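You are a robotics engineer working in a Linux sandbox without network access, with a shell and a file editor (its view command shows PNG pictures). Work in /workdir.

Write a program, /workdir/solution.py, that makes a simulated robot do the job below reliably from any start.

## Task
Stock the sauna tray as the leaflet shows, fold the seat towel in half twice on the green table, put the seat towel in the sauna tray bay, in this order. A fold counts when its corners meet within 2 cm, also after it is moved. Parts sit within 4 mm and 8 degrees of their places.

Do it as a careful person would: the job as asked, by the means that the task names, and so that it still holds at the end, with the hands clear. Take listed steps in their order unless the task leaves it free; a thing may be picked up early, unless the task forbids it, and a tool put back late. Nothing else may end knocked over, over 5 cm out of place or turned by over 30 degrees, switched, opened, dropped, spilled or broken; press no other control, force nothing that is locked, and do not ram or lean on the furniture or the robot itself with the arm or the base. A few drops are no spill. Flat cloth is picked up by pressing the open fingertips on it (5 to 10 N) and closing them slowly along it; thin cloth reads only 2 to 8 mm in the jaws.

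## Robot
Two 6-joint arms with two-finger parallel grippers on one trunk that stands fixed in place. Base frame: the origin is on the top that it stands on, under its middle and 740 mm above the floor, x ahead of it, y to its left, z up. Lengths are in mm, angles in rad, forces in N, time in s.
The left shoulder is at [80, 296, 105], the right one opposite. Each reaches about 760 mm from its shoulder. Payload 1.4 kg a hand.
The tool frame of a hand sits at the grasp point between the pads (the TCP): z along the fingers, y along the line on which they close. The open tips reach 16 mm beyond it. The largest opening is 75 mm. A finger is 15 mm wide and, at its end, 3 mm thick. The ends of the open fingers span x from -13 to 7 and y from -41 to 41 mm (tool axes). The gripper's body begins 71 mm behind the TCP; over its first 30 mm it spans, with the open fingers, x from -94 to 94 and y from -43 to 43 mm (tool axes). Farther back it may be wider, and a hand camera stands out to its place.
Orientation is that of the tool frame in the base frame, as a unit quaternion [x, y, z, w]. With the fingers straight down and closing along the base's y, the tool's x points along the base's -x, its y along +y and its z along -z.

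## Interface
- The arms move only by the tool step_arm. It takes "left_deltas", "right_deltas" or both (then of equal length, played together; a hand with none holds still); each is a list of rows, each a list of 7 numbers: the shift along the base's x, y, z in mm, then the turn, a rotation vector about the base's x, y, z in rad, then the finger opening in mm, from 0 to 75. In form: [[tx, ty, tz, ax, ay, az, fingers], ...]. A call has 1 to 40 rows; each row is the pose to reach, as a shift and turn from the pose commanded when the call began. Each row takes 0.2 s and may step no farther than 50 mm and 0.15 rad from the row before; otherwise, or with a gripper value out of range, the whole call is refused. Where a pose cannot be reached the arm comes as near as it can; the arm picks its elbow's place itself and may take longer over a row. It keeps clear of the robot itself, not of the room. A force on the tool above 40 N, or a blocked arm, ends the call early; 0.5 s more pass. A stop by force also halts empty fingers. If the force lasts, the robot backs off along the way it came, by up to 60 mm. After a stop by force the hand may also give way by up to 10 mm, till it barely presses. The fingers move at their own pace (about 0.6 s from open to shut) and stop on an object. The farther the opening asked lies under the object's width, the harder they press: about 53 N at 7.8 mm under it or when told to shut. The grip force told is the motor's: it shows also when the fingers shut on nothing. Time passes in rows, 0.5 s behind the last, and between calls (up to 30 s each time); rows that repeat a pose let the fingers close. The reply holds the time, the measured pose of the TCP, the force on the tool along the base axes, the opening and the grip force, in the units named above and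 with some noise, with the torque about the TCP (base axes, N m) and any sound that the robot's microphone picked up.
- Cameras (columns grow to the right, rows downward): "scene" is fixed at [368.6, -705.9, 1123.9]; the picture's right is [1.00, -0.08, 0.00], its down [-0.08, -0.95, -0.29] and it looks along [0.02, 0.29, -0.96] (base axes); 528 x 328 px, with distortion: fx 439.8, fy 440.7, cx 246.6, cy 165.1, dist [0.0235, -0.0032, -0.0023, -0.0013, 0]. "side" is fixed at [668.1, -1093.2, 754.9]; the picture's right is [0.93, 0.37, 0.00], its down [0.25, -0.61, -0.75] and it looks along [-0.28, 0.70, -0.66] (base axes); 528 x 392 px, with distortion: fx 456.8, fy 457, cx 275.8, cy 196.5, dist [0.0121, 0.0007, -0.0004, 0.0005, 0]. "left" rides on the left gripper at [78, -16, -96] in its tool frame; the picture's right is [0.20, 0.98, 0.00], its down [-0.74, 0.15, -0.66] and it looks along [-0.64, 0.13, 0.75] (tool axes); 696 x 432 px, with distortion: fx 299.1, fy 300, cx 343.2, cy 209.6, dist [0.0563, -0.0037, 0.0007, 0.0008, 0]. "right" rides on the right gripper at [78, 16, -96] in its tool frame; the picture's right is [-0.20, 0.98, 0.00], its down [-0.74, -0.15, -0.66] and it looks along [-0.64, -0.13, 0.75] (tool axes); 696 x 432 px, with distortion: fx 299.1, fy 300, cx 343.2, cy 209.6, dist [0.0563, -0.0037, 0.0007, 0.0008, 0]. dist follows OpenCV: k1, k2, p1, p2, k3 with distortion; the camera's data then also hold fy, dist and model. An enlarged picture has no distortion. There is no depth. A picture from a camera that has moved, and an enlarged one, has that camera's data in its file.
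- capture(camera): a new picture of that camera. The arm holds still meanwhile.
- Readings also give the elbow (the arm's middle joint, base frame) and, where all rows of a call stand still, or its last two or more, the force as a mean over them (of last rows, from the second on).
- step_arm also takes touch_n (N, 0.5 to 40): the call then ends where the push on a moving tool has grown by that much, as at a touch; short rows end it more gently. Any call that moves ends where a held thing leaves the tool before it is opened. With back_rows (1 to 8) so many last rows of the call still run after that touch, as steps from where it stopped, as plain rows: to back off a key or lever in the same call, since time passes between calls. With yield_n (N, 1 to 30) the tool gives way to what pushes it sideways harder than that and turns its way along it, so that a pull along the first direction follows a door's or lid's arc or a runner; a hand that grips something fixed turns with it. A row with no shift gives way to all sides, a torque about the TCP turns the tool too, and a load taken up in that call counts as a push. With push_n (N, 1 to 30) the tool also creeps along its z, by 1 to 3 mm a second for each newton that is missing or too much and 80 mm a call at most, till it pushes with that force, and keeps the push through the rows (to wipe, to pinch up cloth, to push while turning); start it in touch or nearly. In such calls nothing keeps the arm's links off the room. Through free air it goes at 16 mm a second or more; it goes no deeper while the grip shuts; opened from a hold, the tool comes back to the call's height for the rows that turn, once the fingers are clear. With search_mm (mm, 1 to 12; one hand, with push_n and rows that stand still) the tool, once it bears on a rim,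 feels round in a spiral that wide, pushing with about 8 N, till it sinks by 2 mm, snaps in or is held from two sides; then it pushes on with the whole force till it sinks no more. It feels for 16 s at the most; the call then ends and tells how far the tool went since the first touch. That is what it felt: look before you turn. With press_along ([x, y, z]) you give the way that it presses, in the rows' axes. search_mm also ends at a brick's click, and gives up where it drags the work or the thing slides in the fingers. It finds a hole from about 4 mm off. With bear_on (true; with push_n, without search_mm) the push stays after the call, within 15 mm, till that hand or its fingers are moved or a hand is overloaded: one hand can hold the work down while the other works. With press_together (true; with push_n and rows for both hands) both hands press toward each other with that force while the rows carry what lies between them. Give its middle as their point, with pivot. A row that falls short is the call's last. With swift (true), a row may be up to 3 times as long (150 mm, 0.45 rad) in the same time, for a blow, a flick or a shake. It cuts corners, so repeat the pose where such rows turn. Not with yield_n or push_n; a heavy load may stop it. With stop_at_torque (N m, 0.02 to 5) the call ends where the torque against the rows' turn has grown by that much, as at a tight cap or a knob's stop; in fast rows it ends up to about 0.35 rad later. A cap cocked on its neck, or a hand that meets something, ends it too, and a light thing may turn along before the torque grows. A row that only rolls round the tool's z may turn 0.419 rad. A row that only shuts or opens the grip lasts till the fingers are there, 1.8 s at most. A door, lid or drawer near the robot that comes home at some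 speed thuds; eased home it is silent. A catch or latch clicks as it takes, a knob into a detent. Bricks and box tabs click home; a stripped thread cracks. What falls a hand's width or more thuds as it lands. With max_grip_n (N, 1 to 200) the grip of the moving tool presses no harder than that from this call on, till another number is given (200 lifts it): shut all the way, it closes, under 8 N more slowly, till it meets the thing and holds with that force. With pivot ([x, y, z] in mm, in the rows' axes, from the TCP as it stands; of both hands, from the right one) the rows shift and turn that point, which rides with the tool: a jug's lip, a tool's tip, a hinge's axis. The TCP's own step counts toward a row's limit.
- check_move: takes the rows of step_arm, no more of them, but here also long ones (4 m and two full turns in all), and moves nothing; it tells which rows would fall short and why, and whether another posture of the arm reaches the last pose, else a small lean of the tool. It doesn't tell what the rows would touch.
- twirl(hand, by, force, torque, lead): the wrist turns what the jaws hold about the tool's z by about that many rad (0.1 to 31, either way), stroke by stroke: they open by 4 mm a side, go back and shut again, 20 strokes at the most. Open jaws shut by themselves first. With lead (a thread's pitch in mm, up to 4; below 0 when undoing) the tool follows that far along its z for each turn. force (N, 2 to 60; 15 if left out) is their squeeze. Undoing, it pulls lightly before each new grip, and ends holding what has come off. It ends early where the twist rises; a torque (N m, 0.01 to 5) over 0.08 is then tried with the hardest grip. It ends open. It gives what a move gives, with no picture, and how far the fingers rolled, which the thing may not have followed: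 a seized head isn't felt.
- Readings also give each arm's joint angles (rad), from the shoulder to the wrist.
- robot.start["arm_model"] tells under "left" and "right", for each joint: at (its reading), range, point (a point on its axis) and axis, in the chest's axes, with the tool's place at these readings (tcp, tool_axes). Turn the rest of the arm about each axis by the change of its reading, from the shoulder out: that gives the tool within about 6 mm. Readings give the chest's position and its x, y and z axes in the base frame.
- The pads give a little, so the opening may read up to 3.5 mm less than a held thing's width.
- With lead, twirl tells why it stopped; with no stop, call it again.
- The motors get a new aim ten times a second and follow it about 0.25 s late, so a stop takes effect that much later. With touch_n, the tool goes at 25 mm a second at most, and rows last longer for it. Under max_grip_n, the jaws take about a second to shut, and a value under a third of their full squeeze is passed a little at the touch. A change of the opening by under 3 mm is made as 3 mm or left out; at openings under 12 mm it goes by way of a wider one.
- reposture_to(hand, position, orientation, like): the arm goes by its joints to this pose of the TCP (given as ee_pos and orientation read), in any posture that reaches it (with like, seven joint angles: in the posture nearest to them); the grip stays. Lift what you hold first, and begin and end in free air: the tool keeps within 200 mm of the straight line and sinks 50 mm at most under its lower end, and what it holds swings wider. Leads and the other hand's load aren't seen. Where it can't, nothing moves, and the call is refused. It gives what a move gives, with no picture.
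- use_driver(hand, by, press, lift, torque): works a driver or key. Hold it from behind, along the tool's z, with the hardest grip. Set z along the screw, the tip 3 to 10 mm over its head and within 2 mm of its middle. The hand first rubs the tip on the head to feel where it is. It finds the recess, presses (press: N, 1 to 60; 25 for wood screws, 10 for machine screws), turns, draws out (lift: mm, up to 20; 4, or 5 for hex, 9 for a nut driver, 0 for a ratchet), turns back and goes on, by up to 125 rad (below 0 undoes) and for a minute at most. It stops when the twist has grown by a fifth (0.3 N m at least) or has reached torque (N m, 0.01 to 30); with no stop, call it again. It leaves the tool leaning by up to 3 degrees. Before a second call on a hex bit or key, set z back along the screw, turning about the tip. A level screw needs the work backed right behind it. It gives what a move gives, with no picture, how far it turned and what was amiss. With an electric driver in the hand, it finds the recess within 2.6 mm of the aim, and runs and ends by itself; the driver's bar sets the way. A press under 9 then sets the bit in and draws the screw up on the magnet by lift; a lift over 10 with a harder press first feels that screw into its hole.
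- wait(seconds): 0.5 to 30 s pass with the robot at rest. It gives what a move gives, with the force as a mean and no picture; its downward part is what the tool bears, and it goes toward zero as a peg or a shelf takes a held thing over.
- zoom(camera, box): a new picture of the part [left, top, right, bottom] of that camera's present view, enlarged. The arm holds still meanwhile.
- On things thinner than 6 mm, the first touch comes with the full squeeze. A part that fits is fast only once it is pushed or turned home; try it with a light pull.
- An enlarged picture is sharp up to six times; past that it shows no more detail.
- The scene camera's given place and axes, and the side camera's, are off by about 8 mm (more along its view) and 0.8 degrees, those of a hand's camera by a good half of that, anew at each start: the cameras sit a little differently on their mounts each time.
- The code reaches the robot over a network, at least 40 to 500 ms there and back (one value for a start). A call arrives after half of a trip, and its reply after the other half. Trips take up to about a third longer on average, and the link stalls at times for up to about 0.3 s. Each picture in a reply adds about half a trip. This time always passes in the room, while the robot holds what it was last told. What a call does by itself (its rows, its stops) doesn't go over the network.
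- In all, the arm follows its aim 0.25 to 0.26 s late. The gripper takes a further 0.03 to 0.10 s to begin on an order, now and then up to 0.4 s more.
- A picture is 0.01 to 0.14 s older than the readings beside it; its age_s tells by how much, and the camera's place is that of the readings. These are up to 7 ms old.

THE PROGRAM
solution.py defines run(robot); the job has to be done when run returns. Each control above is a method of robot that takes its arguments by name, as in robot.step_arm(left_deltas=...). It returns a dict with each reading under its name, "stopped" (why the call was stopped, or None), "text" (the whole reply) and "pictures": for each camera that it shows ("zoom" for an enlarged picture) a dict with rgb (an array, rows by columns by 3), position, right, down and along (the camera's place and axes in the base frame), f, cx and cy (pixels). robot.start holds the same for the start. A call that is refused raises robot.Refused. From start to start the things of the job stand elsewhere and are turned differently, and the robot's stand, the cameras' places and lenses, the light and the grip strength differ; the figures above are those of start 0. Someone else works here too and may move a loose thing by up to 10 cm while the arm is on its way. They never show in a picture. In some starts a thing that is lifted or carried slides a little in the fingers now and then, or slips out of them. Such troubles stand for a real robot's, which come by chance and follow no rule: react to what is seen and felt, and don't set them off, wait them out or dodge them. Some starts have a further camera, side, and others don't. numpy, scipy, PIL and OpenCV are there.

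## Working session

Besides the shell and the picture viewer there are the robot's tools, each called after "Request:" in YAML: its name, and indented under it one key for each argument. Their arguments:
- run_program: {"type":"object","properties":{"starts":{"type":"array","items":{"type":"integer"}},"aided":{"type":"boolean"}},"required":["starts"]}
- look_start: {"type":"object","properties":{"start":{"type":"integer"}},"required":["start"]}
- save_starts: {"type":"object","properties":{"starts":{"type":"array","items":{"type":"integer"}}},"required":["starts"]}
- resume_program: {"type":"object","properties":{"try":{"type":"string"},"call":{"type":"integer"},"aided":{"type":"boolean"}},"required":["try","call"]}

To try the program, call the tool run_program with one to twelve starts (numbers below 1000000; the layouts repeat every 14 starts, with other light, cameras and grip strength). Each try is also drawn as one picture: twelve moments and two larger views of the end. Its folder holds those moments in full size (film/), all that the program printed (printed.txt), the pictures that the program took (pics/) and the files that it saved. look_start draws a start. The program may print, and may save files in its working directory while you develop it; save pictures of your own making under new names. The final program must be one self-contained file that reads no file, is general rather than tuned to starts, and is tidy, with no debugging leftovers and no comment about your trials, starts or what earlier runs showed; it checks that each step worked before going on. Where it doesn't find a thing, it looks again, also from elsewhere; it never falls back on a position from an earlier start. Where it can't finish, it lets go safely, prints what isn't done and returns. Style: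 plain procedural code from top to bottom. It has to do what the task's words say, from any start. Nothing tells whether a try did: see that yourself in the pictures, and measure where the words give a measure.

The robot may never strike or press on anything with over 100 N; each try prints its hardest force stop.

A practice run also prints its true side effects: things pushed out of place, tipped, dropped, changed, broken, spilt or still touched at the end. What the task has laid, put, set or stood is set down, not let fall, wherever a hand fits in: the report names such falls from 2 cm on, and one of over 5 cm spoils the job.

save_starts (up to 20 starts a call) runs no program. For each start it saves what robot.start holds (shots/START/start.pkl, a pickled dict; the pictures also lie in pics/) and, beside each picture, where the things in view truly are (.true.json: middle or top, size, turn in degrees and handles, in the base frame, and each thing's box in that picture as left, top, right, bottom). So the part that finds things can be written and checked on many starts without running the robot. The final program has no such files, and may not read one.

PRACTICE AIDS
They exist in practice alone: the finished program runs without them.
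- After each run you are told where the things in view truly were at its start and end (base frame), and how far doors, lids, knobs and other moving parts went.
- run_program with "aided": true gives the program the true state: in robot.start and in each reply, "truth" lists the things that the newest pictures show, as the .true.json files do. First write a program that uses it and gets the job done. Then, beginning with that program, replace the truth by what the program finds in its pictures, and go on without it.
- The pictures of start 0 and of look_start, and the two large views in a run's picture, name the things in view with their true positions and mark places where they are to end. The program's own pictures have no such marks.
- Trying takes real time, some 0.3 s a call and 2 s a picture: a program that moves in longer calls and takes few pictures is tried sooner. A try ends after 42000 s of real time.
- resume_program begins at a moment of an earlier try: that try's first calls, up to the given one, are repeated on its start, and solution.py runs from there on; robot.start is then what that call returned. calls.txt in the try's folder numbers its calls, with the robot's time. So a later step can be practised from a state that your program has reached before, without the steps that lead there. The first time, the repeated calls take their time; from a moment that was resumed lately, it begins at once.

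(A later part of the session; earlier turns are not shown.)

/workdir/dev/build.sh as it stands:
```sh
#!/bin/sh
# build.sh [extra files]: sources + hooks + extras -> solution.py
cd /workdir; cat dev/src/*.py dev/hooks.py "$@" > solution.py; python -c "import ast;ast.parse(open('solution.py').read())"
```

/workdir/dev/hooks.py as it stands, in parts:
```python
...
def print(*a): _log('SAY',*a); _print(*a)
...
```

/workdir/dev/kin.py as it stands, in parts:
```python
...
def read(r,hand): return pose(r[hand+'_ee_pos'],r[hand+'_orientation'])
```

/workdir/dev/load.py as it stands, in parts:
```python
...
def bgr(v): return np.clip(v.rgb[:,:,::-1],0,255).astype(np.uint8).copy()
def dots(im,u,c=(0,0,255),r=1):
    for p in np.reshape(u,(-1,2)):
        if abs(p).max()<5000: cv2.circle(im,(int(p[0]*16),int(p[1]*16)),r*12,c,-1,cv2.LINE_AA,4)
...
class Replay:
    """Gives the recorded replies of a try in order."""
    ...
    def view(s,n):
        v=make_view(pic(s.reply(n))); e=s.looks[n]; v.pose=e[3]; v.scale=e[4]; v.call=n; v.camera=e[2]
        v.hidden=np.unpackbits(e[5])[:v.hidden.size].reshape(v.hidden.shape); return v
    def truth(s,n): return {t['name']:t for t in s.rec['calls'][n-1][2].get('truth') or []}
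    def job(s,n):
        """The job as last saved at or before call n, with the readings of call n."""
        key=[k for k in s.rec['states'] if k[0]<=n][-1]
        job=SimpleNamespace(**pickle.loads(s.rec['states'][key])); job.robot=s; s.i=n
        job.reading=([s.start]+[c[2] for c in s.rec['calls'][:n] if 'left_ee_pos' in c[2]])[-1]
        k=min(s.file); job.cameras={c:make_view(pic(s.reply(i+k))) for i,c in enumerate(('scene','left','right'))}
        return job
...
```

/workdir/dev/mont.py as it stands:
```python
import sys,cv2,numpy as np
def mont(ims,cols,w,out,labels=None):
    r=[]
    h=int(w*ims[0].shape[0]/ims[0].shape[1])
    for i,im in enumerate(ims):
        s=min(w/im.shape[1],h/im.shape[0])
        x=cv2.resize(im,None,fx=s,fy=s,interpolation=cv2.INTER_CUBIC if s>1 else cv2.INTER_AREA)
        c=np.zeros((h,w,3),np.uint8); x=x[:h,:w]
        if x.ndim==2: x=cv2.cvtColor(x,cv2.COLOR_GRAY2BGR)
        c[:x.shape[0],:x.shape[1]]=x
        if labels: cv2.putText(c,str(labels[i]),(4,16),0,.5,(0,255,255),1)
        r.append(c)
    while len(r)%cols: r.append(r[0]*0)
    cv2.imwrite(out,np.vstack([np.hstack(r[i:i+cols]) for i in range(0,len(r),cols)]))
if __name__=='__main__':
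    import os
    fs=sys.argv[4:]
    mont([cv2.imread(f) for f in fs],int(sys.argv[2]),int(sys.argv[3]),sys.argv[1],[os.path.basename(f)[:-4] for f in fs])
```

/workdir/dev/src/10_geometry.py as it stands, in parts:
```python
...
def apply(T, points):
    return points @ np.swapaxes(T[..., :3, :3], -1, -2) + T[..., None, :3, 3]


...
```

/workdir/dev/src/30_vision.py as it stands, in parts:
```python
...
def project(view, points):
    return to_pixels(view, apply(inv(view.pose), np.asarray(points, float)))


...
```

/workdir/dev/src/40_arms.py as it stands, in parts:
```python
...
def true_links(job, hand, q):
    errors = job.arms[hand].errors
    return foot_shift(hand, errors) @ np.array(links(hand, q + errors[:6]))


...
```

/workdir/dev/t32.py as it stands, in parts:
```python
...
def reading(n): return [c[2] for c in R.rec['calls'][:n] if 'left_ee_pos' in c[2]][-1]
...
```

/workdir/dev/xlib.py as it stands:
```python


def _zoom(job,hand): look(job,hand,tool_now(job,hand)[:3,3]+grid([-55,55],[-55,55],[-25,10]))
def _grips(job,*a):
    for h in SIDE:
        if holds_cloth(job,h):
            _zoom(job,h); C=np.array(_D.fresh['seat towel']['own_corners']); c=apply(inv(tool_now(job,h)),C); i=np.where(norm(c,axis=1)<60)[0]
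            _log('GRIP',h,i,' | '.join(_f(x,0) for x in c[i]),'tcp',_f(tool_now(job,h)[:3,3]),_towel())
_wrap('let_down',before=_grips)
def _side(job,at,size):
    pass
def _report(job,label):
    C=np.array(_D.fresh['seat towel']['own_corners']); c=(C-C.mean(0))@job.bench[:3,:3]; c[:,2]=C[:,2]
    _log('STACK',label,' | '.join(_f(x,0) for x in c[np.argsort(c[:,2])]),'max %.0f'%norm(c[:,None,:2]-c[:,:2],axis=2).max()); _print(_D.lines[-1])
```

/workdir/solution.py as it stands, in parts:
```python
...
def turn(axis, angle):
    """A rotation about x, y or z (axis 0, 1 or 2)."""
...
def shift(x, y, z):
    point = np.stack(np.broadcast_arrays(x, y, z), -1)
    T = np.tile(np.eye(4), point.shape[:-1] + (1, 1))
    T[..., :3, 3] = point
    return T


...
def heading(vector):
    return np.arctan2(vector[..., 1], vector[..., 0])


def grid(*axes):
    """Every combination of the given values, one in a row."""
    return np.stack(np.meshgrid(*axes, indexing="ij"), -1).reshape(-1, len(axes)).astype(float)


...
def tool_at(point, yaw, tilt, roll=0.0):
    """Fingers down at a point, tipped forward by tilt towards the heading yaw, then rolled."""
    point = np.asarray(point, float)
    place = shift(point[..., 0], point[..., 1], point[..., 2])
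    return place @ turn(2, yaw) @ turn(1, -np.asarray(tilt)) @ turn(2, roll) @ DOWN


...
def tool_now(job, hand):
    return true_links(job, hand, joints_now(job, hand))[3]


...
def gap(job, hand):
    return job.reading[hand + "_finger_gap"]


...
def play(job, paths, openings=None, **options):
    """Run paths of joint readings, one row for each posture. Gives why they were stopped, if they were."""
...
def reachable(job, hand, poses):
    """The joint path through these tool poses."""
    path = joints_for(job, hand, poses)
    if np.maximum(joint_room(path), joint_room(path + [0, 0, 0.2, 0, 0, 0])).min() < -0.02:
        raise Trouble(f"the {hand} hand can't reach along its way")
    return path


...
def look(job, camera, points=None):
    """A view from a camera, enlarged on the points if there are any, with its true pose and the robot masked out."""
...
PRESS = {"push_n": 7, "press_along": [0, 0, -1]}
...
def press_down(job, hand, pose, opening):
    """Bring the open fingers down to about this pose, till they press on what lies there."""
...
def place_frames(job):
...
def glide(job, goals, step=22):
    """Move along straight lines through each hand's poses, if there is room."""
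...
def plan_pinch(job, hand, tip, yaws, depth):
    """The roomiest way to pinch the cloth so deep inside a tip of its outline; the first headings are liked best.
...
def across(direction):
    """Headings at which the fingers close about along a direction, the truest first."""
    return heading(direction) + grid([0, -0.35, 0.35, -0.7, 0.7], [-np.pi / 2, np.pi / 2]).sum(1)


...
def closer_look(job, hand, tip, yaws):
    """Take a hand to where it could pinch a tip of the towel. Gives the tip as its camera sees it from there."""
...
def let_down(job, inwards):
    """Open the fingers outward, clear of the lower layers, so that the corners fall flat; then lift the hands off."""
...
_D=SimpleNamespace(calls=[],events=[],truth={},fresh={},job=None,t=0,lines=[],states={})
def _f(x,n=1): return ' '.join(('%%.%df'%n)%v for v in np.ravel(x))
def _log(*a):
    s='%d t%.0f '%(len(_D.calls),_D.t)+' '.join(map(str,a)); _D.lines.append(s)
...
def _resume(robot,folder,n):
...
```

```bash
cd /workdir && grep -v "  step" runs/047_start2/log.txt | cut -c1-190; cat dev/looks.py
```

```text
374 t742 PLACE_FRAMES
382 t758 LEFT 4.4 -5.8 0.5 300.9 160.5 86.1
382 t758 SPREAD
386 t769  outline left 902 TRUE 429 94 20 | 422 -223 42 | 271 -297 3 | 161 20 7 open 0.68
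390 t781  outline right 644 TRUE 429 94 20 | 422 -223 42 | 271 -297 3 | 161 20 7 open 0.68
392 t790  corner 153 23 square 90 runs [220 220] true#3 err -7.6 2.6 -2.0
392 t790  corner 264 -295 square 93 runs [220 220] true#2 err -6.5 2.3 2.0
392 t790 FIRST_FOLD
392 t790 TAKE_TIP left
394 t794  outline left 504 TRUE 429 94 20 | 422 -223 42 | 271 -297 3 | 161 20 7 open 0.68
394 t794  corner 157 16 square 92 runs [66 48] true#3 err -3.7 -3.8 -2.0
394 t794 PINCH
400 t805 PINCHED left 2.4 0.3 2.2 5.7 yaw -124 lean 8
400 t805 TAKE_TIP right
403 t811  outline right 322 TRUE 429 94 20 | 421 -223 42 | 266 -294 3 | 186 9 12 open 0.67
403 t811  corner 266 -294 square 89 runs [60 56] true#2 err -0.3 -0.3 2.0
403 t811 PINCH
409 t822 PINCHED right 1.6 -1.7 4.4 0.3 yaw -61 lean 8
416 t841  outline left 528 TRUE 117 -119 3 | 425 -254 3 | 534 -4 197 | 242 117 200 open 0.71
416 t841  corner 110 -131 square 85 runs [208 220] true#0 err -7.5 -12.1 2.0
416 t841  corner 328 -218 BLUNT 64 runs [220  12] true#1 err -96.8 36.0 2.0
417 t841  outline right 327 TRUE 117 -119 3 | 425 -254 3 | 534 -4 197 | 242 117 200 open 0.71
417 t841  corner 479 -119 BLUNT 70 runs [12 88] true#1 err 53.5 135.2 2.0
417 t841  corner 479 -119 BLUNT 70 runs [12 88] true#1 err 53.5 135.2 2.0
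419 t846  outline left 1413 TRUE 117 -119 3 | 426 -253 3 | 463 -135 79 | 179 -15 85 open 0.6
419 t846  corner 112 -133 square 89 runs [220 108] true#0 err -4.6 -14.3 2.0
419 t846  corner 538 -259 BLUNT 20 runs [12 12] true#1 err 112.0 -5.7 2.0
420 t846  outline right 483 TRUE 117 -119 3 | 426 -253 3 | 463 -135 79 | 179 -15 85 open 0.6
420 t846  corner 339 -219 BLUNT 86 runs [ 12 102] true#1 err -86.7 34.2 2.0
420 t846  corner 425 -253 square 91 runs [ 92 126] true#1 err -0.6 -0.2 2.0
423 t851 GRIP left [0 3] 9 -24 22 | 3 3 12 tcp 137.0 -119.5 29.6 TRUE 116 -121 3 | 426 -253 3 | 429 -219 14 | 141 -118 18 open 0.52
424 t851 GRIP right [1 2] -18 -25 21 | -14 10 15 tcp 412.8 -228.5 27.7 TRUE 116 -121 3 | 426 -253 3 | 429 -219 14 | 141 -118 18 open 0.52
424 t851 LET_DOWN
426 t856 INSPECT_FOLD
429 t864  outline right 647 TRUE 108 -123 3 | 419 -252 3 | 424 -240 9 | 127 -125 17 open 0.52
433 t876  outline left 579 TRUE 108 -123 3 | 419 -252 3 | 424 -240 9 | 127 -125 17 open 0.52
434 t881  corner 183 60 square 87 runs [ 54 220] true#3 err 56.4 184.8 -7.0
434 t881  corner 107 -115 square 95 runs [220  80] true#0 err -0.7 7.7 7.0
434 t881  corner 489 -65 BLUNT 61 runs [12 32] true#2 err 65.2 174.8 1.0
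434 t881  corner 413 -230 square 95 runs [220 220] true#2 err -10.5 9.7 1.0
434 t881 SIDES 330.4 327.0 190.9 181.7
434 t881 STACK fold1 -173 -13 3 | 164 3 3 | 163 16 9 | -154 -6 17 max 337
434 t881 FOLD1DONE
434 t881 SECOND_FOLD
436 t885  outline left 346 TRUE 108 -123 3 | 419 -252 3 | 424 -240 9 | 127 -125 17 open 0.52
436 t885  corner 506 -79 BLUNT 93 runs [12 94] true#2 err 81.9 161.4 1.0
440 t898  outline right 317 TRUE 108 -123 3 | 419 -252 3 | 424 -240 9 | 127 -125 17 open 0.52
440 t898  corner 413 -249 square 107 runs [68 52] true#1 err -6.4 3.2 7.0
440 t898 TAKE_TIP right
443 t906  outline right 325 TRUE 108 -123 3 | 419 -252 3 | 424 -240 9 | 127 -125 17 open 0.52
443 t906  corner 108 -123 square 84 runs [78 62] true#0 err 0.1 -0.4 7.0
443 t906 PINCH
447 t914 PINCHED right 4.1 2.9 -0.6 4.4 yaw -213 lean 12
447 t914 TAKE_TIP left
450 t920  outline left 400 TRUE 130 -105 9 | 419 -251 3 | 424 -240 9 | 138 -111 20 open 0.5
450 t920  corner 179 45 BLUNT 85 runs [12 46] true#0 err 48.8 149.9 1.0
450 t920 PINCH
456 t932 PINCHED left 2.7 2.3 -3.4 5.9 yaw -163 lean 13
456 t932 RELEASE left
460 t936  outline left 388 TRUE 130 -105 9 | 420 -250 3 | 425 -239 9 | 138 -111 20 open 0.5
460 t936  corner 185 44 BLUNT 92 runs [12 46] true#0 err 55.5 148.6 1.0
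460 t936 PINCH
466 t948 PINCHED left 3.0 2.6 -0.9 6.4 yaw -163 lean 13
466 t948 RELEASE left
470 t953  outline left 404 TRUE 130 -105 9 | 420 -250 3 | 425 -239 9 | 138 -111 20 open 0.5
470 t953  corner 186 44 BLUNT 96 runs [12 46] true#0 err 55.5 148.5 1.0
470 t953 PINCH
475 t963 PINCHED left 3.8 4.1 -0.9 6.3 yaw -163 lean 13
482 t987 GRIP left []  tcp 460.0 -84.2 34.7 TRUE 417 -226 39 | 424 -252 3 | 428 -244 10 | 397 -220 43 open 0.26
483 t987 GRIP right [0 1 2 3] -22 -0 7 | -24 -30 41 | -27 -20 37 | -4 -0 -5 tcp 395.7 -218.1 37.3 TRUE 417 -226 39 | 424 -252 3 | 428 -244 10 | 397 -220 43 open 0.26
483 t987 LET_DOWN
485 t992 INSPECT_FOLD
488 t999  outline right 372 TRUE 418 -244 22 | 425 -251 3 | 430 -244 9 | 403 -250 9 open 0.27
490 t1007  corner 346 -6 square 83 runs [150 220] true#0 err -72.0 238.4 -2.0
490 t1007  corner 268 -195 square 85 runs [220 186] true#3 err -135.2 54.8 11.0
490 t1007  corner 496 -69 square 79 runs [122  52] true#2 err 66.1 174.8 11.0
490 t1007  corner 411 -241 BLUNT 89 runs [ 12 220] true#0 err -7.0 2.6 -2.0
490 t1007 SIDES 163.0 150.4 205.1 192.1
490 t1007 STACK fold2 7 -1 3 | 9 8 9 | -13 -9 9 | -2 3 22 max 28
491 t1007 PEEK  TRUE 418 -244 22 | 425 -251 3 | 430 -244 9 | 403 -250 9 open 0.27
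491 t1007 FOLD2DONE
491 t1007 CARRY
491 t1007 TAKE_TIP right
494 t1015  outline right 558 TRUE 418 -244 22 | 425 -251 3 | 430 -244 9 | 403 -250 9 open 0.27
494 t1015  corner 421 -250 square 96 runs [88 72] true#0 err 2.6 -5.8 -2.0
494 t1015 PINCH
501 t1028 PINCHED right 7.6 -2.3 0.8 6.0 yaw 29 lean 20
503 t1032 PEEK  TRUE 363 -145 305 | 372 -138 288 | 375 -138 297 | 356 -157 290 open 0.11
508 t1048 PEEK  TRUE 667 -447 276 | 634 -463 71 | 674 -460 269 | 677 -434 260 open 0.12
511 t1056 PEEK  TRUE 521 -449 125 | 581 -355 28 | 519 -460 114 | 517 -433 109 open 0.26
514 t1063 PEEK  TRUE 451 -448 51 | 561 -336 24 | 449 -459 40 | 447 -431 36 open 0.3
515 t1063 GRIP right [0 2 3] -5 1 -11 | -11 -1 4 | 16 -2 -3 tcp 449.5 -447.1 39.1 TRUE 451 -448 51 | 561 -336 24 | 449 -459 40 | 447 -431 36 open 0.3
515 t1063 LET_DOWN
520 t1074 PEEK  TRUE 422 -443 22 | 561 -336 24 | 417 -459 10 | 427 -435 9 open 0.31
520 t1074 STACK bay -20 -28 9 | -19 -54 10 | -21 -37 22 | 59 119 24 max 189
520 t1074 END
520 t1074 END cpu 6 8
# looks.py run cols width first last [camera]: montage of overlays with true towel corners
exec(open('/workdir/dev/load.py').read())
R=Replay(sys.argv[1]);a,b=int(sys.argv[4]),int(sys.argv[5])
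ns=[n for n,e in R.looks.items() if a<=n<=b and (len(sys.argv)<7 or e[2] in sys.argv[6])]
ims=[]
for n in ns:
    v=R.view(n); im=bgr(v); t=R.truth(n).get('seat towel')
    for e in R.rec['events']:
        if e[1]==n and e[0]=='outline':
            dots(im,project(v,e[2][e[2][:,3]>.5,:3][::2]),(0,255,255)); dots(im,project(v,e[2][e[2][:,3]<=.5,:3][::2]),(255,0,255))
        if e[1]==n and e[0]=='corner':
            c=e[2]; P=project(v,np.vstack([c.point,c.point+c.edges*c.runs[:,None]])).astype(int)
            for k in (1,2): cv2.line(im,tuple(P[0].tolist()),tuple(P[k].tolist()),(0,255,0) if c.square else (255,255,255),1)
    if t and 'own_corners' in t:
        for i,p in enumerate(project(v,np.array(t['own_corners']))):
            if abs(p).max()<3000: dots(im,p,(0,0,255),3); cv2.putText(im,str(i),(int(p[0])+4,int(p[1])-4),0,.6,(0,0,255),2)
    ims.append(im)
mont(ims,int(sys.argv[2]),int(sys.argv[3]),'/workdir/tmp/m.png',['%d %s'%(n,R.looks[n][2]) for n in ns])
```

```bash
cd /workdir && grep "  step" runs/047_start2/log.txt | head -8 | cut -c1-170; python dev/looks.py 047_start2 4 480 429 520
```

```text
375 t747   step l 17 d -401.1 15.9 106.3 at 10 97 217 F 1 -0 0 gap 14.6 0.1  
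377 t751   step l 12 d 287.8 55.4 -152.6 at 299 150 61 F -1 2 1 gap 14.6 0.1  
378 t752   step l 3 d -1.1 2.6 -28.2 at 297 155 35 F -1 -0 -0 gap 14.6 0.1  
379 t753   step l 1 d 0.5 -2.9 -1.8 at 297 152 33 F -0 0 -0 gap 14.6 0.0  
380 t755   step l 8 d 0.0 0.0 0.0 at 298 152 18 F -0 1 5 gap 14.6 0.1 {'push_n': 7} 
381 t757   step l 4 d 0.0 0.0 0.0 at 297 152 18 F 2 -1 10 gap 14.3 0.0 {'push_n': 7} 
382 t758   step l 3 d -0.3 1.4 70.1 at 298 154 88 F 0 -1 -0 gap 14.6 0.0  
383 t763   step r 20 d -272.7 -458.4 130.9 at 199 -666 242 F 0 -1 2 gap 54.3 0.1  
```

View /workdir/tmp/m.png

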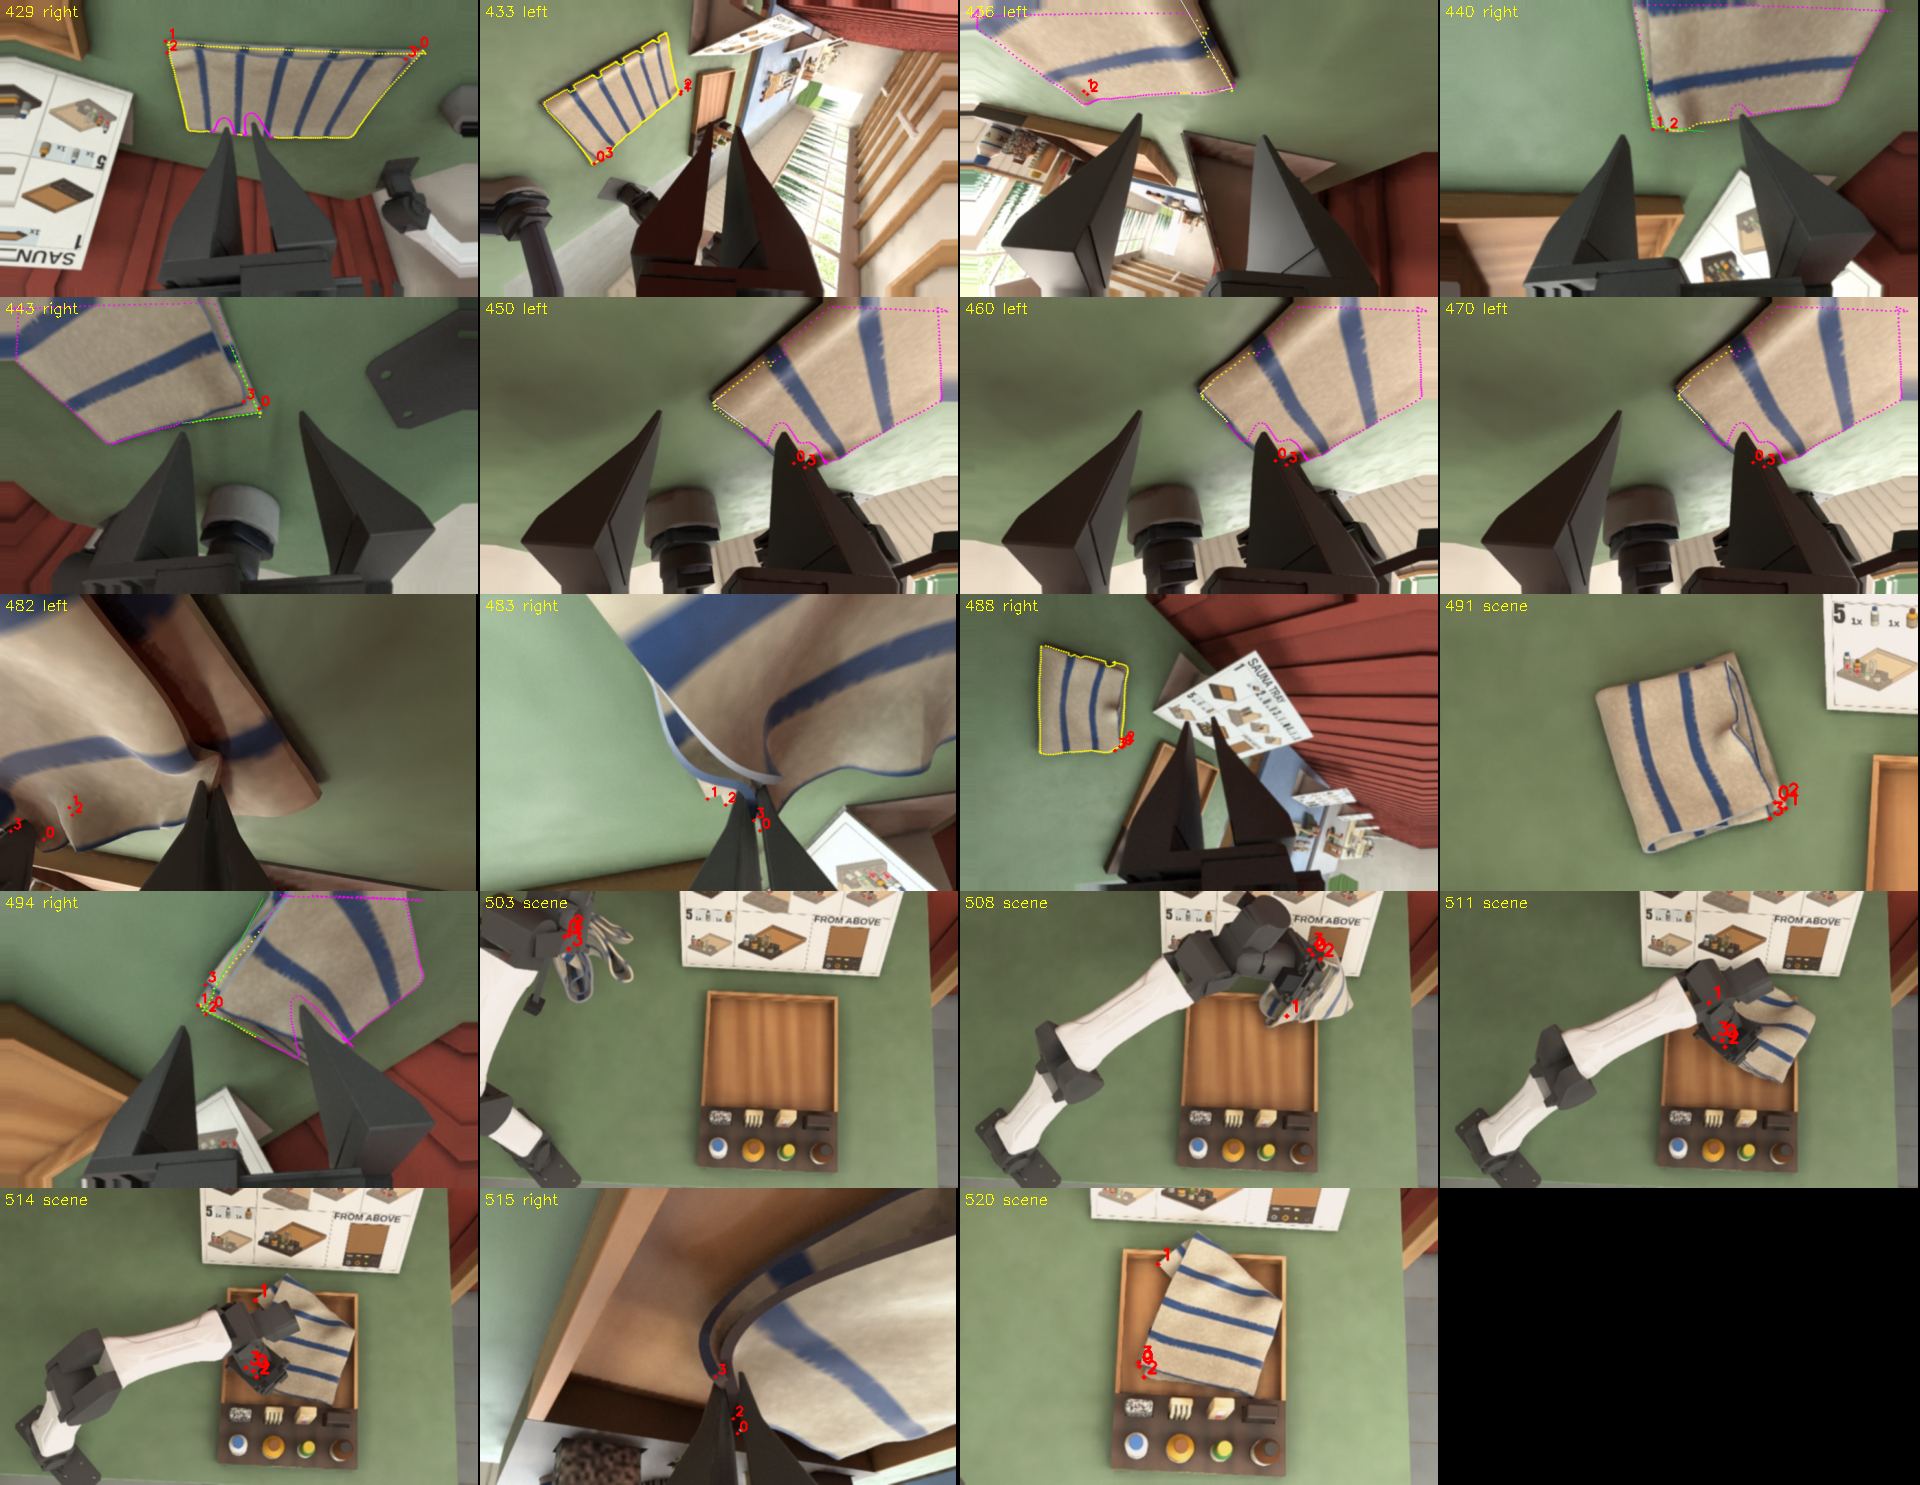

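```bash
cd /workdir && grep -E "^(39[5-9]|400|40[4-9]|44[4-7]|45[1-6]|49[5-9]|50[01]) " runs/047_start2/log.txt | grep step | cut -c1-150; cat > dev/t48.py <<'EOF'
exec(open('/workdir/dev/load.py').read())
R=Replay('047_start2')
for n,(name,kw,r) in enumerate(R.rec['calls']):
    if name=='step_arm' and 'push_n' in kw:
        h='left' if 'left_deltas' in kw else 'right'; job=R.job(max(n+1,392)); q=np.delete(r[h+'_joint angles'],2); T=true_links(job,h,q)[3]; g=r[h+'_finger_gap']
        P=apply(T,np.array([[0,-g/2,16],[0,g/2,16.]]))
        print(n+1,h,g,P[0].round(1),P[1].round(1),np.round(r[h+'_force']),np.degrees(q).round())
EOF
python dev/t48.py
```

```text
395 t796   step l 4 d 2.8 -7.7 -31.1 at 148 -3 37 F 1 0 0 gap 52.9 0.1  
396 t798   step l 8 d 0.0 0.0 0.0 at 149 -2 28 F -1 -0 8 gap 52.9 0.1 {'push_n': 7} 
397 t800   step l 4 d 0.0 0.0 0.0 at 149 -3 28 F -1 1 7 gap 52.9 0.0 {'push_n': 7} 
398 t802   step l 11 d 21.0 -12.7 -2.8 at 170 -11 26 F -2 1 7 gap 3.5 8.5 {'push_n': 7} 
399 t804   step l 3 d 0.0 0.0 0.0 at 171 -12 26 F -2 0 10 gap 2.7 34.7 {'max_grip_n': 40} 
400 t805   step l 3 d 0.0 0.0 0.0 at 171 -12 26 F -1 1 7 gap 2.4 56.0 {'max_grip_n': 200} 
404 t813   step r 4 d 1.7 -1.7 -29.1 at 258 -279 40 F -1 1 2 gap 52.9 0.1  
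405 t814   step r 1 d -1.0 0.8 -3.7 at 257 -278 35 F 0 1 -0 gap 52.9 0.1  
406 t815   step r 1 d 0.1 -0.9 1.3 at 258 -278 35 F 1 0 1 gap 52.9 0.1  
407 t818   step r 8 d 0.0 0.0 0.0 at 257 -278 20 F 0 -3 15 gap 52.9 0.0 {'push_n': 7} 
408 t819   step r 4 d 0.0 0.0 0.0 at 258 -278 21 F -1 -1 5 gap 52.9 0.0 {'push_n': 7} 
409 t822   step r 11 d 20.7 11.6 -3.2 at 277 -263 19 F -1 -1 5 gap 1.6 55.4 {'push_n': 7} 
444 t908   step r 4 d -0.0 -3.5 -30.0 at 123 -128 39 F 0 -0 0 gap 55.9 0.1  
445 t910   step r 8 d 0.0 0.0 0.0 at 124 -128 27 F -0 0 -1 gap 55.9 0.0 {'push_n': 7} 
446 t912   step r 4 d 0.0 0.0 0.0 at 124 -128 26 F -1 -1 4 gap 55.9 0.1 {'push_n': 7} 
447 t914   step r 11 d 13.9 21.0 -5.1 at 140 -109 24 F -1 -2 5 gap 4.1 56.1 {'push_n': 7} 
451 t922   step l 4 d -0.5 -1.0 -31.3 at 178 37 44 F -1 -1 0 gap 55.9 0.1  
452 t924   step l 8 d 0.0 0.0 0.0 at 178 36 35 F -1 -0 0 gap 55.9 0.1 {'push_n': 7} 
453 t926   step l 4 d 0.0 0.0 0.0 at 178 37 35 F -1 1 -0 gap 55.9 0.0 {'push_n': 7} 
454 t929   step l 11 d 7.5 -24.0 -4.8 at 188 11 32 F -1 2 6 gap 3.5 18.4 {'push_n': 7} 
455 t930   step l 3 d 0.0 0.0 0.0 at 189 11 32 F -0 2 8 gap 3.0 35.9 {'max_grip_n': 40} 
456 t932   step l 3 d 0.0 0.0 0.0 at 188 11 32 F -2 2 6 gap 2.7 55.9 {'max_grip_n': 200} 
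495 t1017   step r 4 d 9.4 -3.0 -31.9 at 420 -241 43 F 0 -1 1 gap 62.1 0.1  
496 t1018   step r 1 d 0.6 -2.4 -0.9 at 420 -243 41 F 0 -1 1 gap 62.1 0.0  
497 t1020   step r 8 d 0.0 0.0 0.0 at 420 -244 25 F 0 -0 7 gap 61.8 0.0 {'push_n': 7} 
498 t1022   step r 4 d 0.0 0.0 0.0 at 420 -244 25 F -1 -0 8 gap 61.8 0.1 {'push_n': 7} 
499 t1025   step r 11 d -13.2 24.9 -9.6 at 405 -219 24 F 1 -1 8 gap 8.4 23.6 {'push_n': 7} 
500 t1026   step r 3 d 0.0 0.0 0.0 at 405 -218 24 F 2 -2 8 gap 7.6 38.2 {'max_grip_n': 40} 
501 t1028   step r 3 d 0.0 0.0 0.0 at 405 -218 24 F 3 -2 9 gap 7.6 37.5 {'max_grip_n': 200} 
380 left 14.6 [295.8 153.5   0.5] [303.2 166.1   0.5] [-0.  1.  5.] [ 31.  11. 117.  47.  89.   1.]
381 left 14.3 [295.4 153.3   0. ] [302.7 165.6  -0. ] [ 2. -1. 10.] [ 31.  11. 117.  47.  89.   1.]
396 left 52.9 [143.9  31.1   4.4] [187.2   1.6  11.7] [-1. -0.  8.] [ 81.  10. 116.  43.  95. -43.]
397 left 52.9 [144.   30.4   4.8] [187.3   0.9  12.2] [-1.  1.  7.] [ 81.  10. 116.  43.  95. -43.]
398 left 3.5 [184.5   7.4   5.5] [187.4   5.5   6. ] [-2.  1.  7.] [ 78.  14. 113.  43.  95. -45.]
407 right 52.9 [ 235.8 -290.2   -2.7] [ 281.4 -264.5    4.7] [ 0. -3. 15.] [ -8. -13. 141.  45.  85.  52.]
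408 right 52.9 [ 236.7 -290.3   -2. ] [ 282.3 -264.6    5.6] [-1. -1.  5.] [ -8. -13. 141.  45.  85.  52.]
409 right 1.6 [ 277.2 -262.2    0.2] [ 278.6 -261.5    0.4] [-1. -1.  5.] [ -4.  -9. 138.  43.  84.  56.]
445 right 55.9 [ 141.1 -108.5   12.8] [ 111.8 -154.7    1.1] [-0.  0. -1.] [ 87. -24. 148.  45.  96. -62.]
446 right 55.9 [ 141.  -108.3   12.6] [ 111.9 -154.5    0.9] [-1. -1.  4.] [ 88. -24. 148.  45.  96. -62.]
447 right 4.1 [ 144.2 -110.1    4.8] [ 142.  -113.5    3.9] [-1. -2.  5.] [ 84. -18. 145.  41.  96. -65.]
452 left 55.9 [181.7  77.3   4.5] [197.8  25.1  16.3] [-1. -0.  0.] [ 70.  -9. 135.  36.  83. -92.]
453 left 55.9 [182.2  77.4   4.5] [198.3  25.2  16.4] [-1.  1. -0.] [ 70.  -9. 135.  36.  83. -92.]
454 left 3.5 [198.9  27.2   6.3] [199.9  24.    7.1] [-1.  2.  6.] [ 70.  -3. 131.  34.  83. -93.]
462 left 62.6 [182.3  78.8   4.6] [200.7  20.4  17.8] [-1. -0.  0.] [ 70.  -8. 135.  36.  82. -92.]
463 left 62.6 [181.9  78.7   4. ] [200.2  20.3  17.2] [-0. -0.  1.] [ 70.  -8. 135.  36.  83. -92.]
464 left 4.3 [201.4  24.7   6.6] [202.7  20.7   7.5] [-1.  2.  6.] [ 70.  -2. 130.  34.  83. -92.]
473 left 71.0 [184.4  78.4   4.4] [205.1  12.2  19.4] [-0.  1. -0.] [ 70.  -7. 133.  36.  83. -93.]
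474 left 71.0 [184.2  79.1   3.9] [204.9  12.9  18.8] [-1.  1. -0.] [ 70.  -7. 134.  36.  83. -93.]
475 left 3.8 [207.1  15.9   6.6] [208.2  12.3   7.5] [-1.  2.  5.] [ 70.   1. 128.  34.  83. -92.]
497 right 61.8 [ 429.6 -264.4   -3.4] [ 402.1 -213.3   17.9] [ 0. -0.  7.] [  4.  39.  77.  72.  72. -27.]
498 right 61.8 [ 429.6 -264.4   -3.4] [ 402.1 -213.3   17.9] [-1. -0.  8.] [  4.  39.  77.  72.  72. -27.]
499 right 8.4 [ 402.  -217.5    4.4] [ 398.4 -210.6    7.4] [ 1. -1.  8.] [  7.  37.  81.  69.  70. -23.]
```

```bash
cd /workdir && grep -E "^(42[1-6]|47[6-9]|48[0-5]|50[1-9]|51[0-7]) " runs/047_start2/log.txt | grep step | cut -c1-130; python dev/looks.py 047_start2 3 640 423 424; cp tmp/m.png tmp/m1.png; python - <<'EOF'
exec(open('/workdir/dev/load.py').read())
R=Replay('047_start2')
ims=[bgr(R.view(n)) for n in (423,424,443,491,494,503)]
mont(ims,3,660,'/workdir/tmp/m.png',list('abcdef'))
EOF
```

```text
421 t850   step l 13 d -40.8 -102.8 -55.2 at 128 -136 47 F 0 1 -0 gap 2.4 56.1  
421 t850   step r 13 d -31.0 -83.7 -55.4 at 416 -228 43 F 2 0 0 gap 1.6 56.2  
422 t851   step l 3 d -3.3 -1.0 -12.7 at 124 -138 37 F -1 -1 8 gap 2.4 56.1  
422 t851   step r 3 d -0.5 0.7 -12.6 at 414 -229 31 F 1 -0 0 gap 1.6 55.4  
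425 t854   step l 4 d -19.8 -5.7 5.9 at 104 -145 40 F -0 2 0 gap 44.0 0.2  
425 t854   step r 4 d -3.9 -19.6 5.8 at 412 -248 35 F 1 -0 -0 gap 44.6 0.0  
426 t856   step l 6 d -0.1 1.7 73.2 at 104 -143 114 F 1 3 -1 gap 44.0 0.1  
426 t856   step r 6 d -2.4 -0.1 72.1 at 408 -250 108 F 0 -0 -1 gap 44.6 0.1  
476 t968   step l 20 d 93.6 -21.5 82.8 at 288 -23 113 F -2 0 -1 gap 3.5 55.8  
476 t968   step r 20 d 86.0 -45.0 82.1 at 224 -152 104 F -0 1 -1 gap 3.8 55.8  
477 t973   step l 20 d 70.9 -16.6 12.1 at 359 -38 125 F -1 1 -0 gap 3.2 56.3  
477 t973   step r 20 d 68.4 -23.7 12.1 at 293 -176 116 F -1 0 0 gap 3.8 55.8  
478 t975   step l 7 d 20.2 -2.4 -11.3 at 380 -42 115 F 0 -1 -1 gap 3.2 56.6  
478 t975   step r 7 d 20.8 -3.1 -9.4 at 313 -178 106 F -1 1 -1 gap 3.8 56.1  
479 t979   step l 17 d 26.9 -16.8 -13.9 at 406 -58 101 F -3 2 -1 gap 3.0 56.6  
479 t979   step r 17 d 29.3 -12.3 -11.0 at 344 -189 97 F -1 -0 -1 gap 3.8 55.5  
480 t983   step l 15 d 54.2 -28.8 -37.6 at 457 -85 61 F -2 -0 -0 gap 3.0 56.1  
480 t983   step r 15 d 52.3 -29.7 -43.9 at 393 -220 52 F -1 -0 -1 gap 3.8 56.0  
481 t987   step l 17 d 3.2 -2.7 -10.9 at 461 -90 49 F -2 1 0 gap 3.0 56.4  
481 t987   step r 17 d 3.1 1.1 -11.8 at 397 -218 42 F -0 -0 1 gap 3.8 56.4  
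484 t990   step l 4 d 18.4 8.1 7.2 at 480 -80 56 F 0 0 -0 gap 43.5 0.0  
484 t990   step r 4 d -6.3 -18.7 7.1 at 393 -239 48 F 1 0 0 gap 44.0 0.1  
485 t992   step l 6 d -2.9 -0.4 73.2 at 478 -83 128 F -0 -0 -1 gap 43.5 0.1  
485 t992   step r 6 d -2.8 1.7 71.8 at 390 -237 119 F 1 0 -0 gap 44.0 0.1  
501 t1028   step r 3 d 0.0 0.0 0.0 at 405 -218 24 F 3 -2 9 gap 7.6 37.5 {'max_grip_n': 200} 
502 t1032   step r 19 d -40.1 79.5 285.8 at 366 -143 301 F 1 0 -0 gap 7.3 36.3  
504 t1038   step r 20 d 27.3 -83.2 3.5 at 394 -222 306 F 1 0 1 gap 6.8 33.0  
505 t1042   step r 20 d 26.8 -86.6 2.8 at 419 -308 310 F 0 -0 0 gap 6.2 29.5  
506 t1047   step r 20 d 204.5 -117.3 -21.4 at 622 -426 285 F -2 2 -2 gap 6.2 29.2  
507 t1048   step r 4 d 48.5 -22.8 -8.6 at 671 -449 274 F 3 -0 -0 gap 6.2 29.6  
509 t1054   step r 20 d -93.2 0.6 -97.6 at 585 -447 184 F 3 -0 1 gap 5.4 56.0  
510 t1056   step r 9 d -68.5 -0.1 -64.5 at 518 -448 118 F -2 1 -1 gap 5.4 56.4  
512 t1062   step r 20 d -58.1 1.3 -60.4 at 459 -448 58 F 1 0 -1 gap 5.4 56.2  
513 t1063   step r 3 d -12.4 0.2 -14.3 at 449 -448 44 F 1 0 -1 gap 5.4 56.8  
516 t1065   step r 4 d -20.0 -0.5 2.9 at 422 -448 46 F 1 -1 1 gap 44.0 0.0  
517 t1067   step r 6 d 5.3 -0.6 70.7 at 427 -448 118 F -1 1 -0 gap 44.0 0.1  
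```

View /workdir/tmp/m.png

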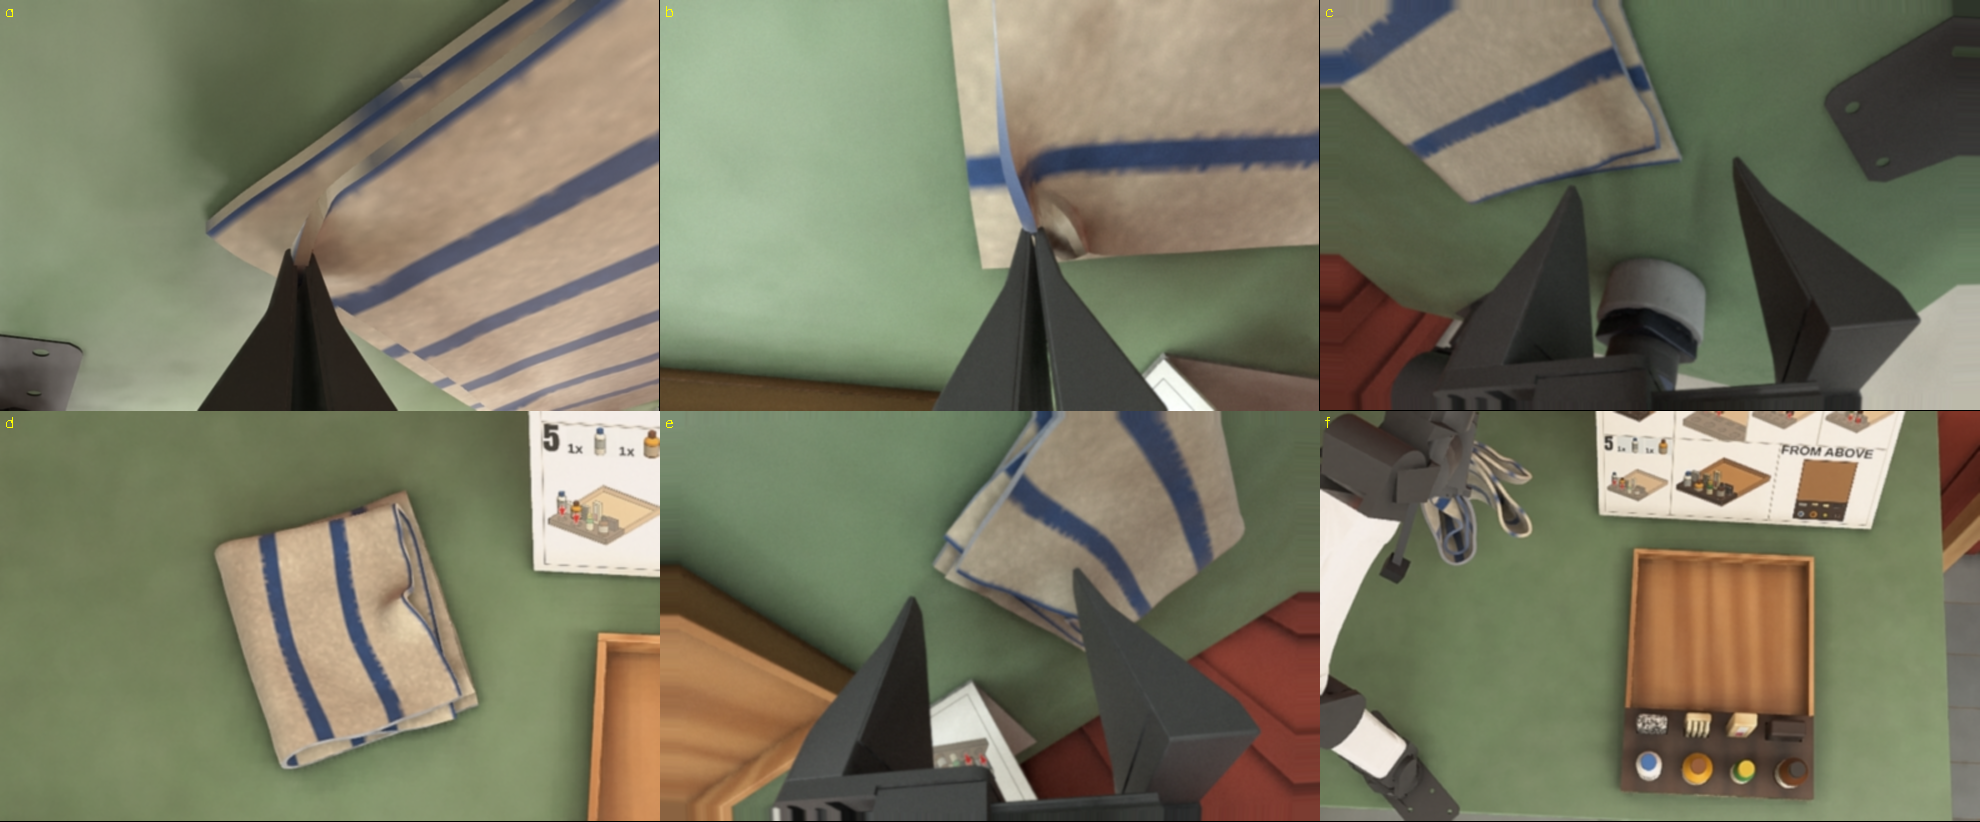

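```bash
cd /workdir && cat > dev/x4.py <<'EOF'
def _c(job,h,label):
    look(job,h,apply(tool_now(job,h),grid([-25,25],[-45,45],[0,25]))); C=np.array(_D.fresh['seat towel']['own_corners']); T=tool_now(job,h)
    c=apply(inv(T),C); i=norm(c,axis=1).argmin()
    _log('C',h,label,'gap',gap(job,h),job.reading[h+'_grasp_force'],'tool',_f(c[i],0),'frame',_f(apply(inv(_D.frame),C[i][None])[0],0),'tips',_f(apply(inv(_D.frame)@T,np.array([[0,-gap(job,h)/2,16],[0,gap(job,h)/2,16.]])),0))
def _trial(job,h,tip,depth,sway,opening,staged=True):
    yaws=across(tip.inward)[:2]
    tip=closer_look(job,h,tip,yaws)
    plan=plan_pinch(job,h,tip,yaws,depth)
    _D.frame=shift(*tip.point[:2],0)@turn(2,heading(tip.inward))
    tips=tool_at((tip.point+depth*tip.inward)*[1,1,0],heading(-plan.poses[0][:3,0]),0); side=np.sign(tips[:3,1]@tip.inward)
    op=np.r_[np.linspace(opening,14,9),0]; half=np.maximum(op-3,0)/2
    poses=shift(0,0,half*np.sin(sway))@tips@shift(0,-side*half,0)@turn(0,-side*sway)@shift(0,0,-16)
    press_down(job,h,poses[0],opening); _c(job,h,'down')
    for a,b in ((0,3),(3,6),(6,8)) if staged else ((0,8),):
        play(job,{h:reachable(job,h,poses[a:b+1]@inv(poses[a])@tool_now(job,h))},{h:op[a:b+1]},**PRESS); _c(job,h,'close')
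    play(job,{h:reachable(job,h,poses[[9,9,9]]@inv(poses[8])@tool_now(job,h))},{h:[0,0,0]}); _c(job,h,'shut')
    T=tool_now(job,h)
    glide(job,{h:[shift(0,0,60)@T]},12); _c(job,h,'up')
    glide(job,{h:[shift(*-25*tip.inward+[0,0,30])@T,shift(*-25*tip.inward+[0,0,8])@T]},8); _c(job,h,'out25')
    let_down(job,{h:tip.inward}); _c(job,h,'released')
def _main(robot):
    job=_resume(robot,'035_start2',370); job.towel=None
    place_frames(job); job.arms['left'].errors[8]-=4.5
    for h,p,a,args in (('left',(157,19,5),-0.47,(31,0.14,53)),('right',(268,-297,5),1.1,(31,0.06,48))):
        tip=SimpleNamespace(point=np.array(p,float),inward=turn(2,a)[:3,0],layers=1,square=True)
        _trial(job,h,tip,*args)
EOF
sh dev/build.sh dev/xlib.py dev/x4.py; sed -i 's/^_wrap(.let_down.,before=_grips)//' solution.py
```

```text
(no output)
```

Request:
resume_program:
  try: "045_start2"
  call: 413
  aided: true

```text
start 2: the program ran to its end; ended at 811 s after 51 calls; force stops 0; side effects: none; picture: runs/048_start2/film.png
truly, at the start (base frame, mm): tar shampoo bottle middle [453.0, -198.0, 57.0], turned -25.0 degrees; lotion bottle middle [154.0, -330.0, 52.0], turned 131.0 degrees; birch scent bottle middle [250.0, -316.0, 49.0], turned -47.0 degrees; sauna honey bottle middle [179.0, -428.0, 40.0], turned -138.0 degrees; tar soap bar middle [300.0, -375.0, 35.0], turned 103.0 degrees; sauna sand timer middle [482.0, -267.0, 9.0], turned -44.0 degrees; nail brush middle [354.0, -253.0, 43.0], turned -136.0 degrees; pumice stone middle [242.0, -461.0, 38.0], turned 78.0 degrees; seat towel middle [217.0, -139.0, 21.0], its own corners [[182.0, -137.0, 3.0], [99.0, -172.0, 3.0], [236.0, -263.0, 3.0], [270.0, 8.0, 3.0]], 29% lying open; green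 table top [375.0, -191.0, 0.0], turned -45.0 degrees; sauna tray bay top [541.0, -463.0, 5.0], turned -45.0 degrees; sauna tray middle [502.0, -502.0, 15.0], turned -45.0 degrees
truly, at the end (base frame, mm): tar shampoo bottle middle [466.0, -675.0, 63.0], turned -69.0 degrees; lotion bottle middle [330.0, -537.0, 58.0], turned 11.0 degrees; birch scent bottle middle [420.0, -629.0, 55.0], turned 147.0 degrees; sauna honey bottle middle [378.0, -584.0, 46.0], turned 117.0 degrees; tar soap bar middle [504.0, -628.0, 41.0], turned 135.0 degrees; sauna sand timer middle [458.0, -583.0, 71.0], turned -45.0 degrees; nail brush middle [418.0, -540.0, 49.0], turned -45.0 degrees; pumice stone middle [372.0, -497.0, 44.0], turned 134.0 degrees; seat towel middle [346.0, -98.0, 7.0], its own corners [[424.0, 81.0, 19.0], [395.0, -240.0, 43.0], [239.0, -304.0, 8.0], [148.0, 10.0, 14.0]], 68% lying open; green table top [375.0, -191.0, 0.0], turned -45.0 degrees; sauna tray bay top [541.0, -463.0, 5.0], turned -45.0 degrees; sauna tray middle [502.0, -502.0, 15.0], turned -45.0 degrees
421 t810 END cpu 1 8
```

```bash
cd /workdir && grep -E " C |corner" runs/048_start2/log.txt | cut -c1-150; python - <<'EOF'
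exec(open('/workdir/dev/load.py').read())
R=Replay('048_start2')
ns=[int(l.split()[0]) for l in open('/workdir/runs/048_start2/log.txt') if ' C ' in l]
ims=[]
for n in ns:
    v=R.view(n); im=bgr(v); dots(im,project(v,np.array(R.truth(n)['seat towel']['own_corners'])),r=4); ims.append(im)
mont(ims,4,480,'/workdir/tmp/m.png',list(map(str,ns)))
EOF
```

```text
378 t754  corner 160 18 square 95 runs [66 56] true#3 err -1.0 -2.3 -2.0
382 t760 C left down gap 52.9 0.0 tool 1 -6 11 frame -0 2 7 tips -20 2 -1 33 -0 6
384 t762 C left close gap 38.3 1.0 tool 1 -5 8 frame 0 4 8 tips -13 4 -1 25 1 3
386 t764 C left close gap 21.6 0.5 tool 0 -9 7 frame 5 4 8 tips 4 4 -1 25 3 1
388 t765 C left close gap 12.7 0.1 tool 1 -4 4 frame 18 5 11 tips 17 4 -1 29 3 0
390 t767 C left shut gap 2.4 56.2 tool 4 1 2 frame 29 7 14 tips 29 3 -0 31 3 0
392 t769 C left up gap 2.4 56.1 tool 4 0 3 frame 31 3 67 tips 32 -1 54 34 -1 54
394 t772 C left out25 gap 2.4 56.5 tool 5 1 3 frame 3 7 24 tips 3 3 11 5 2 11
397 t776 C left released gap 44.3 0.0 tool 3 -4 89 frame -11 7 14 tips -40 6 83 4 3 90
401 t786  corner 255 -286 square 91 runs [48 70] true#2 err -0.4 0.2 2.0
406 t794 C right down gap 48.1 0.0 tool 0 -9 12 frame -0 0 3 tips -16 -0 -2 32 1 1
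408 t796 C right close gap 35.1 0.2 tool -0 -14 11 frame -2 2 3 tips -6 2 -3 29 3 -1
410 t798 C right close gap 21.6 0.2 tool 0 -8 10 frame 10 2 4 tips 7 2 -2 29 3 -1
412 t800 C right close gap 12.4 0.0 tool -2 -2 4 frame 19 1 11 tips 16 3 -1 28 3 -0
414 t801 C right shut gap 2.4 56.6 tool -3 -0 -0 frame 26 -0 16 tips 26 3 -0 28 3 -0
416 t804 C right up gap 2.4 55.8 tool -2 -0 1 frame 29 -4 72 tips 29 -2 57 32 -2 57
418 t806 C right out25 gap 2.4 56.4 tool -1 1 0 frame 2 4 24 tips 1 6 8 3 6 8
421 t810 C right released gap 44.3 0.1 tool -3 -8 88 frame -23 5 8 tips -41 5 80 3 6 82
```

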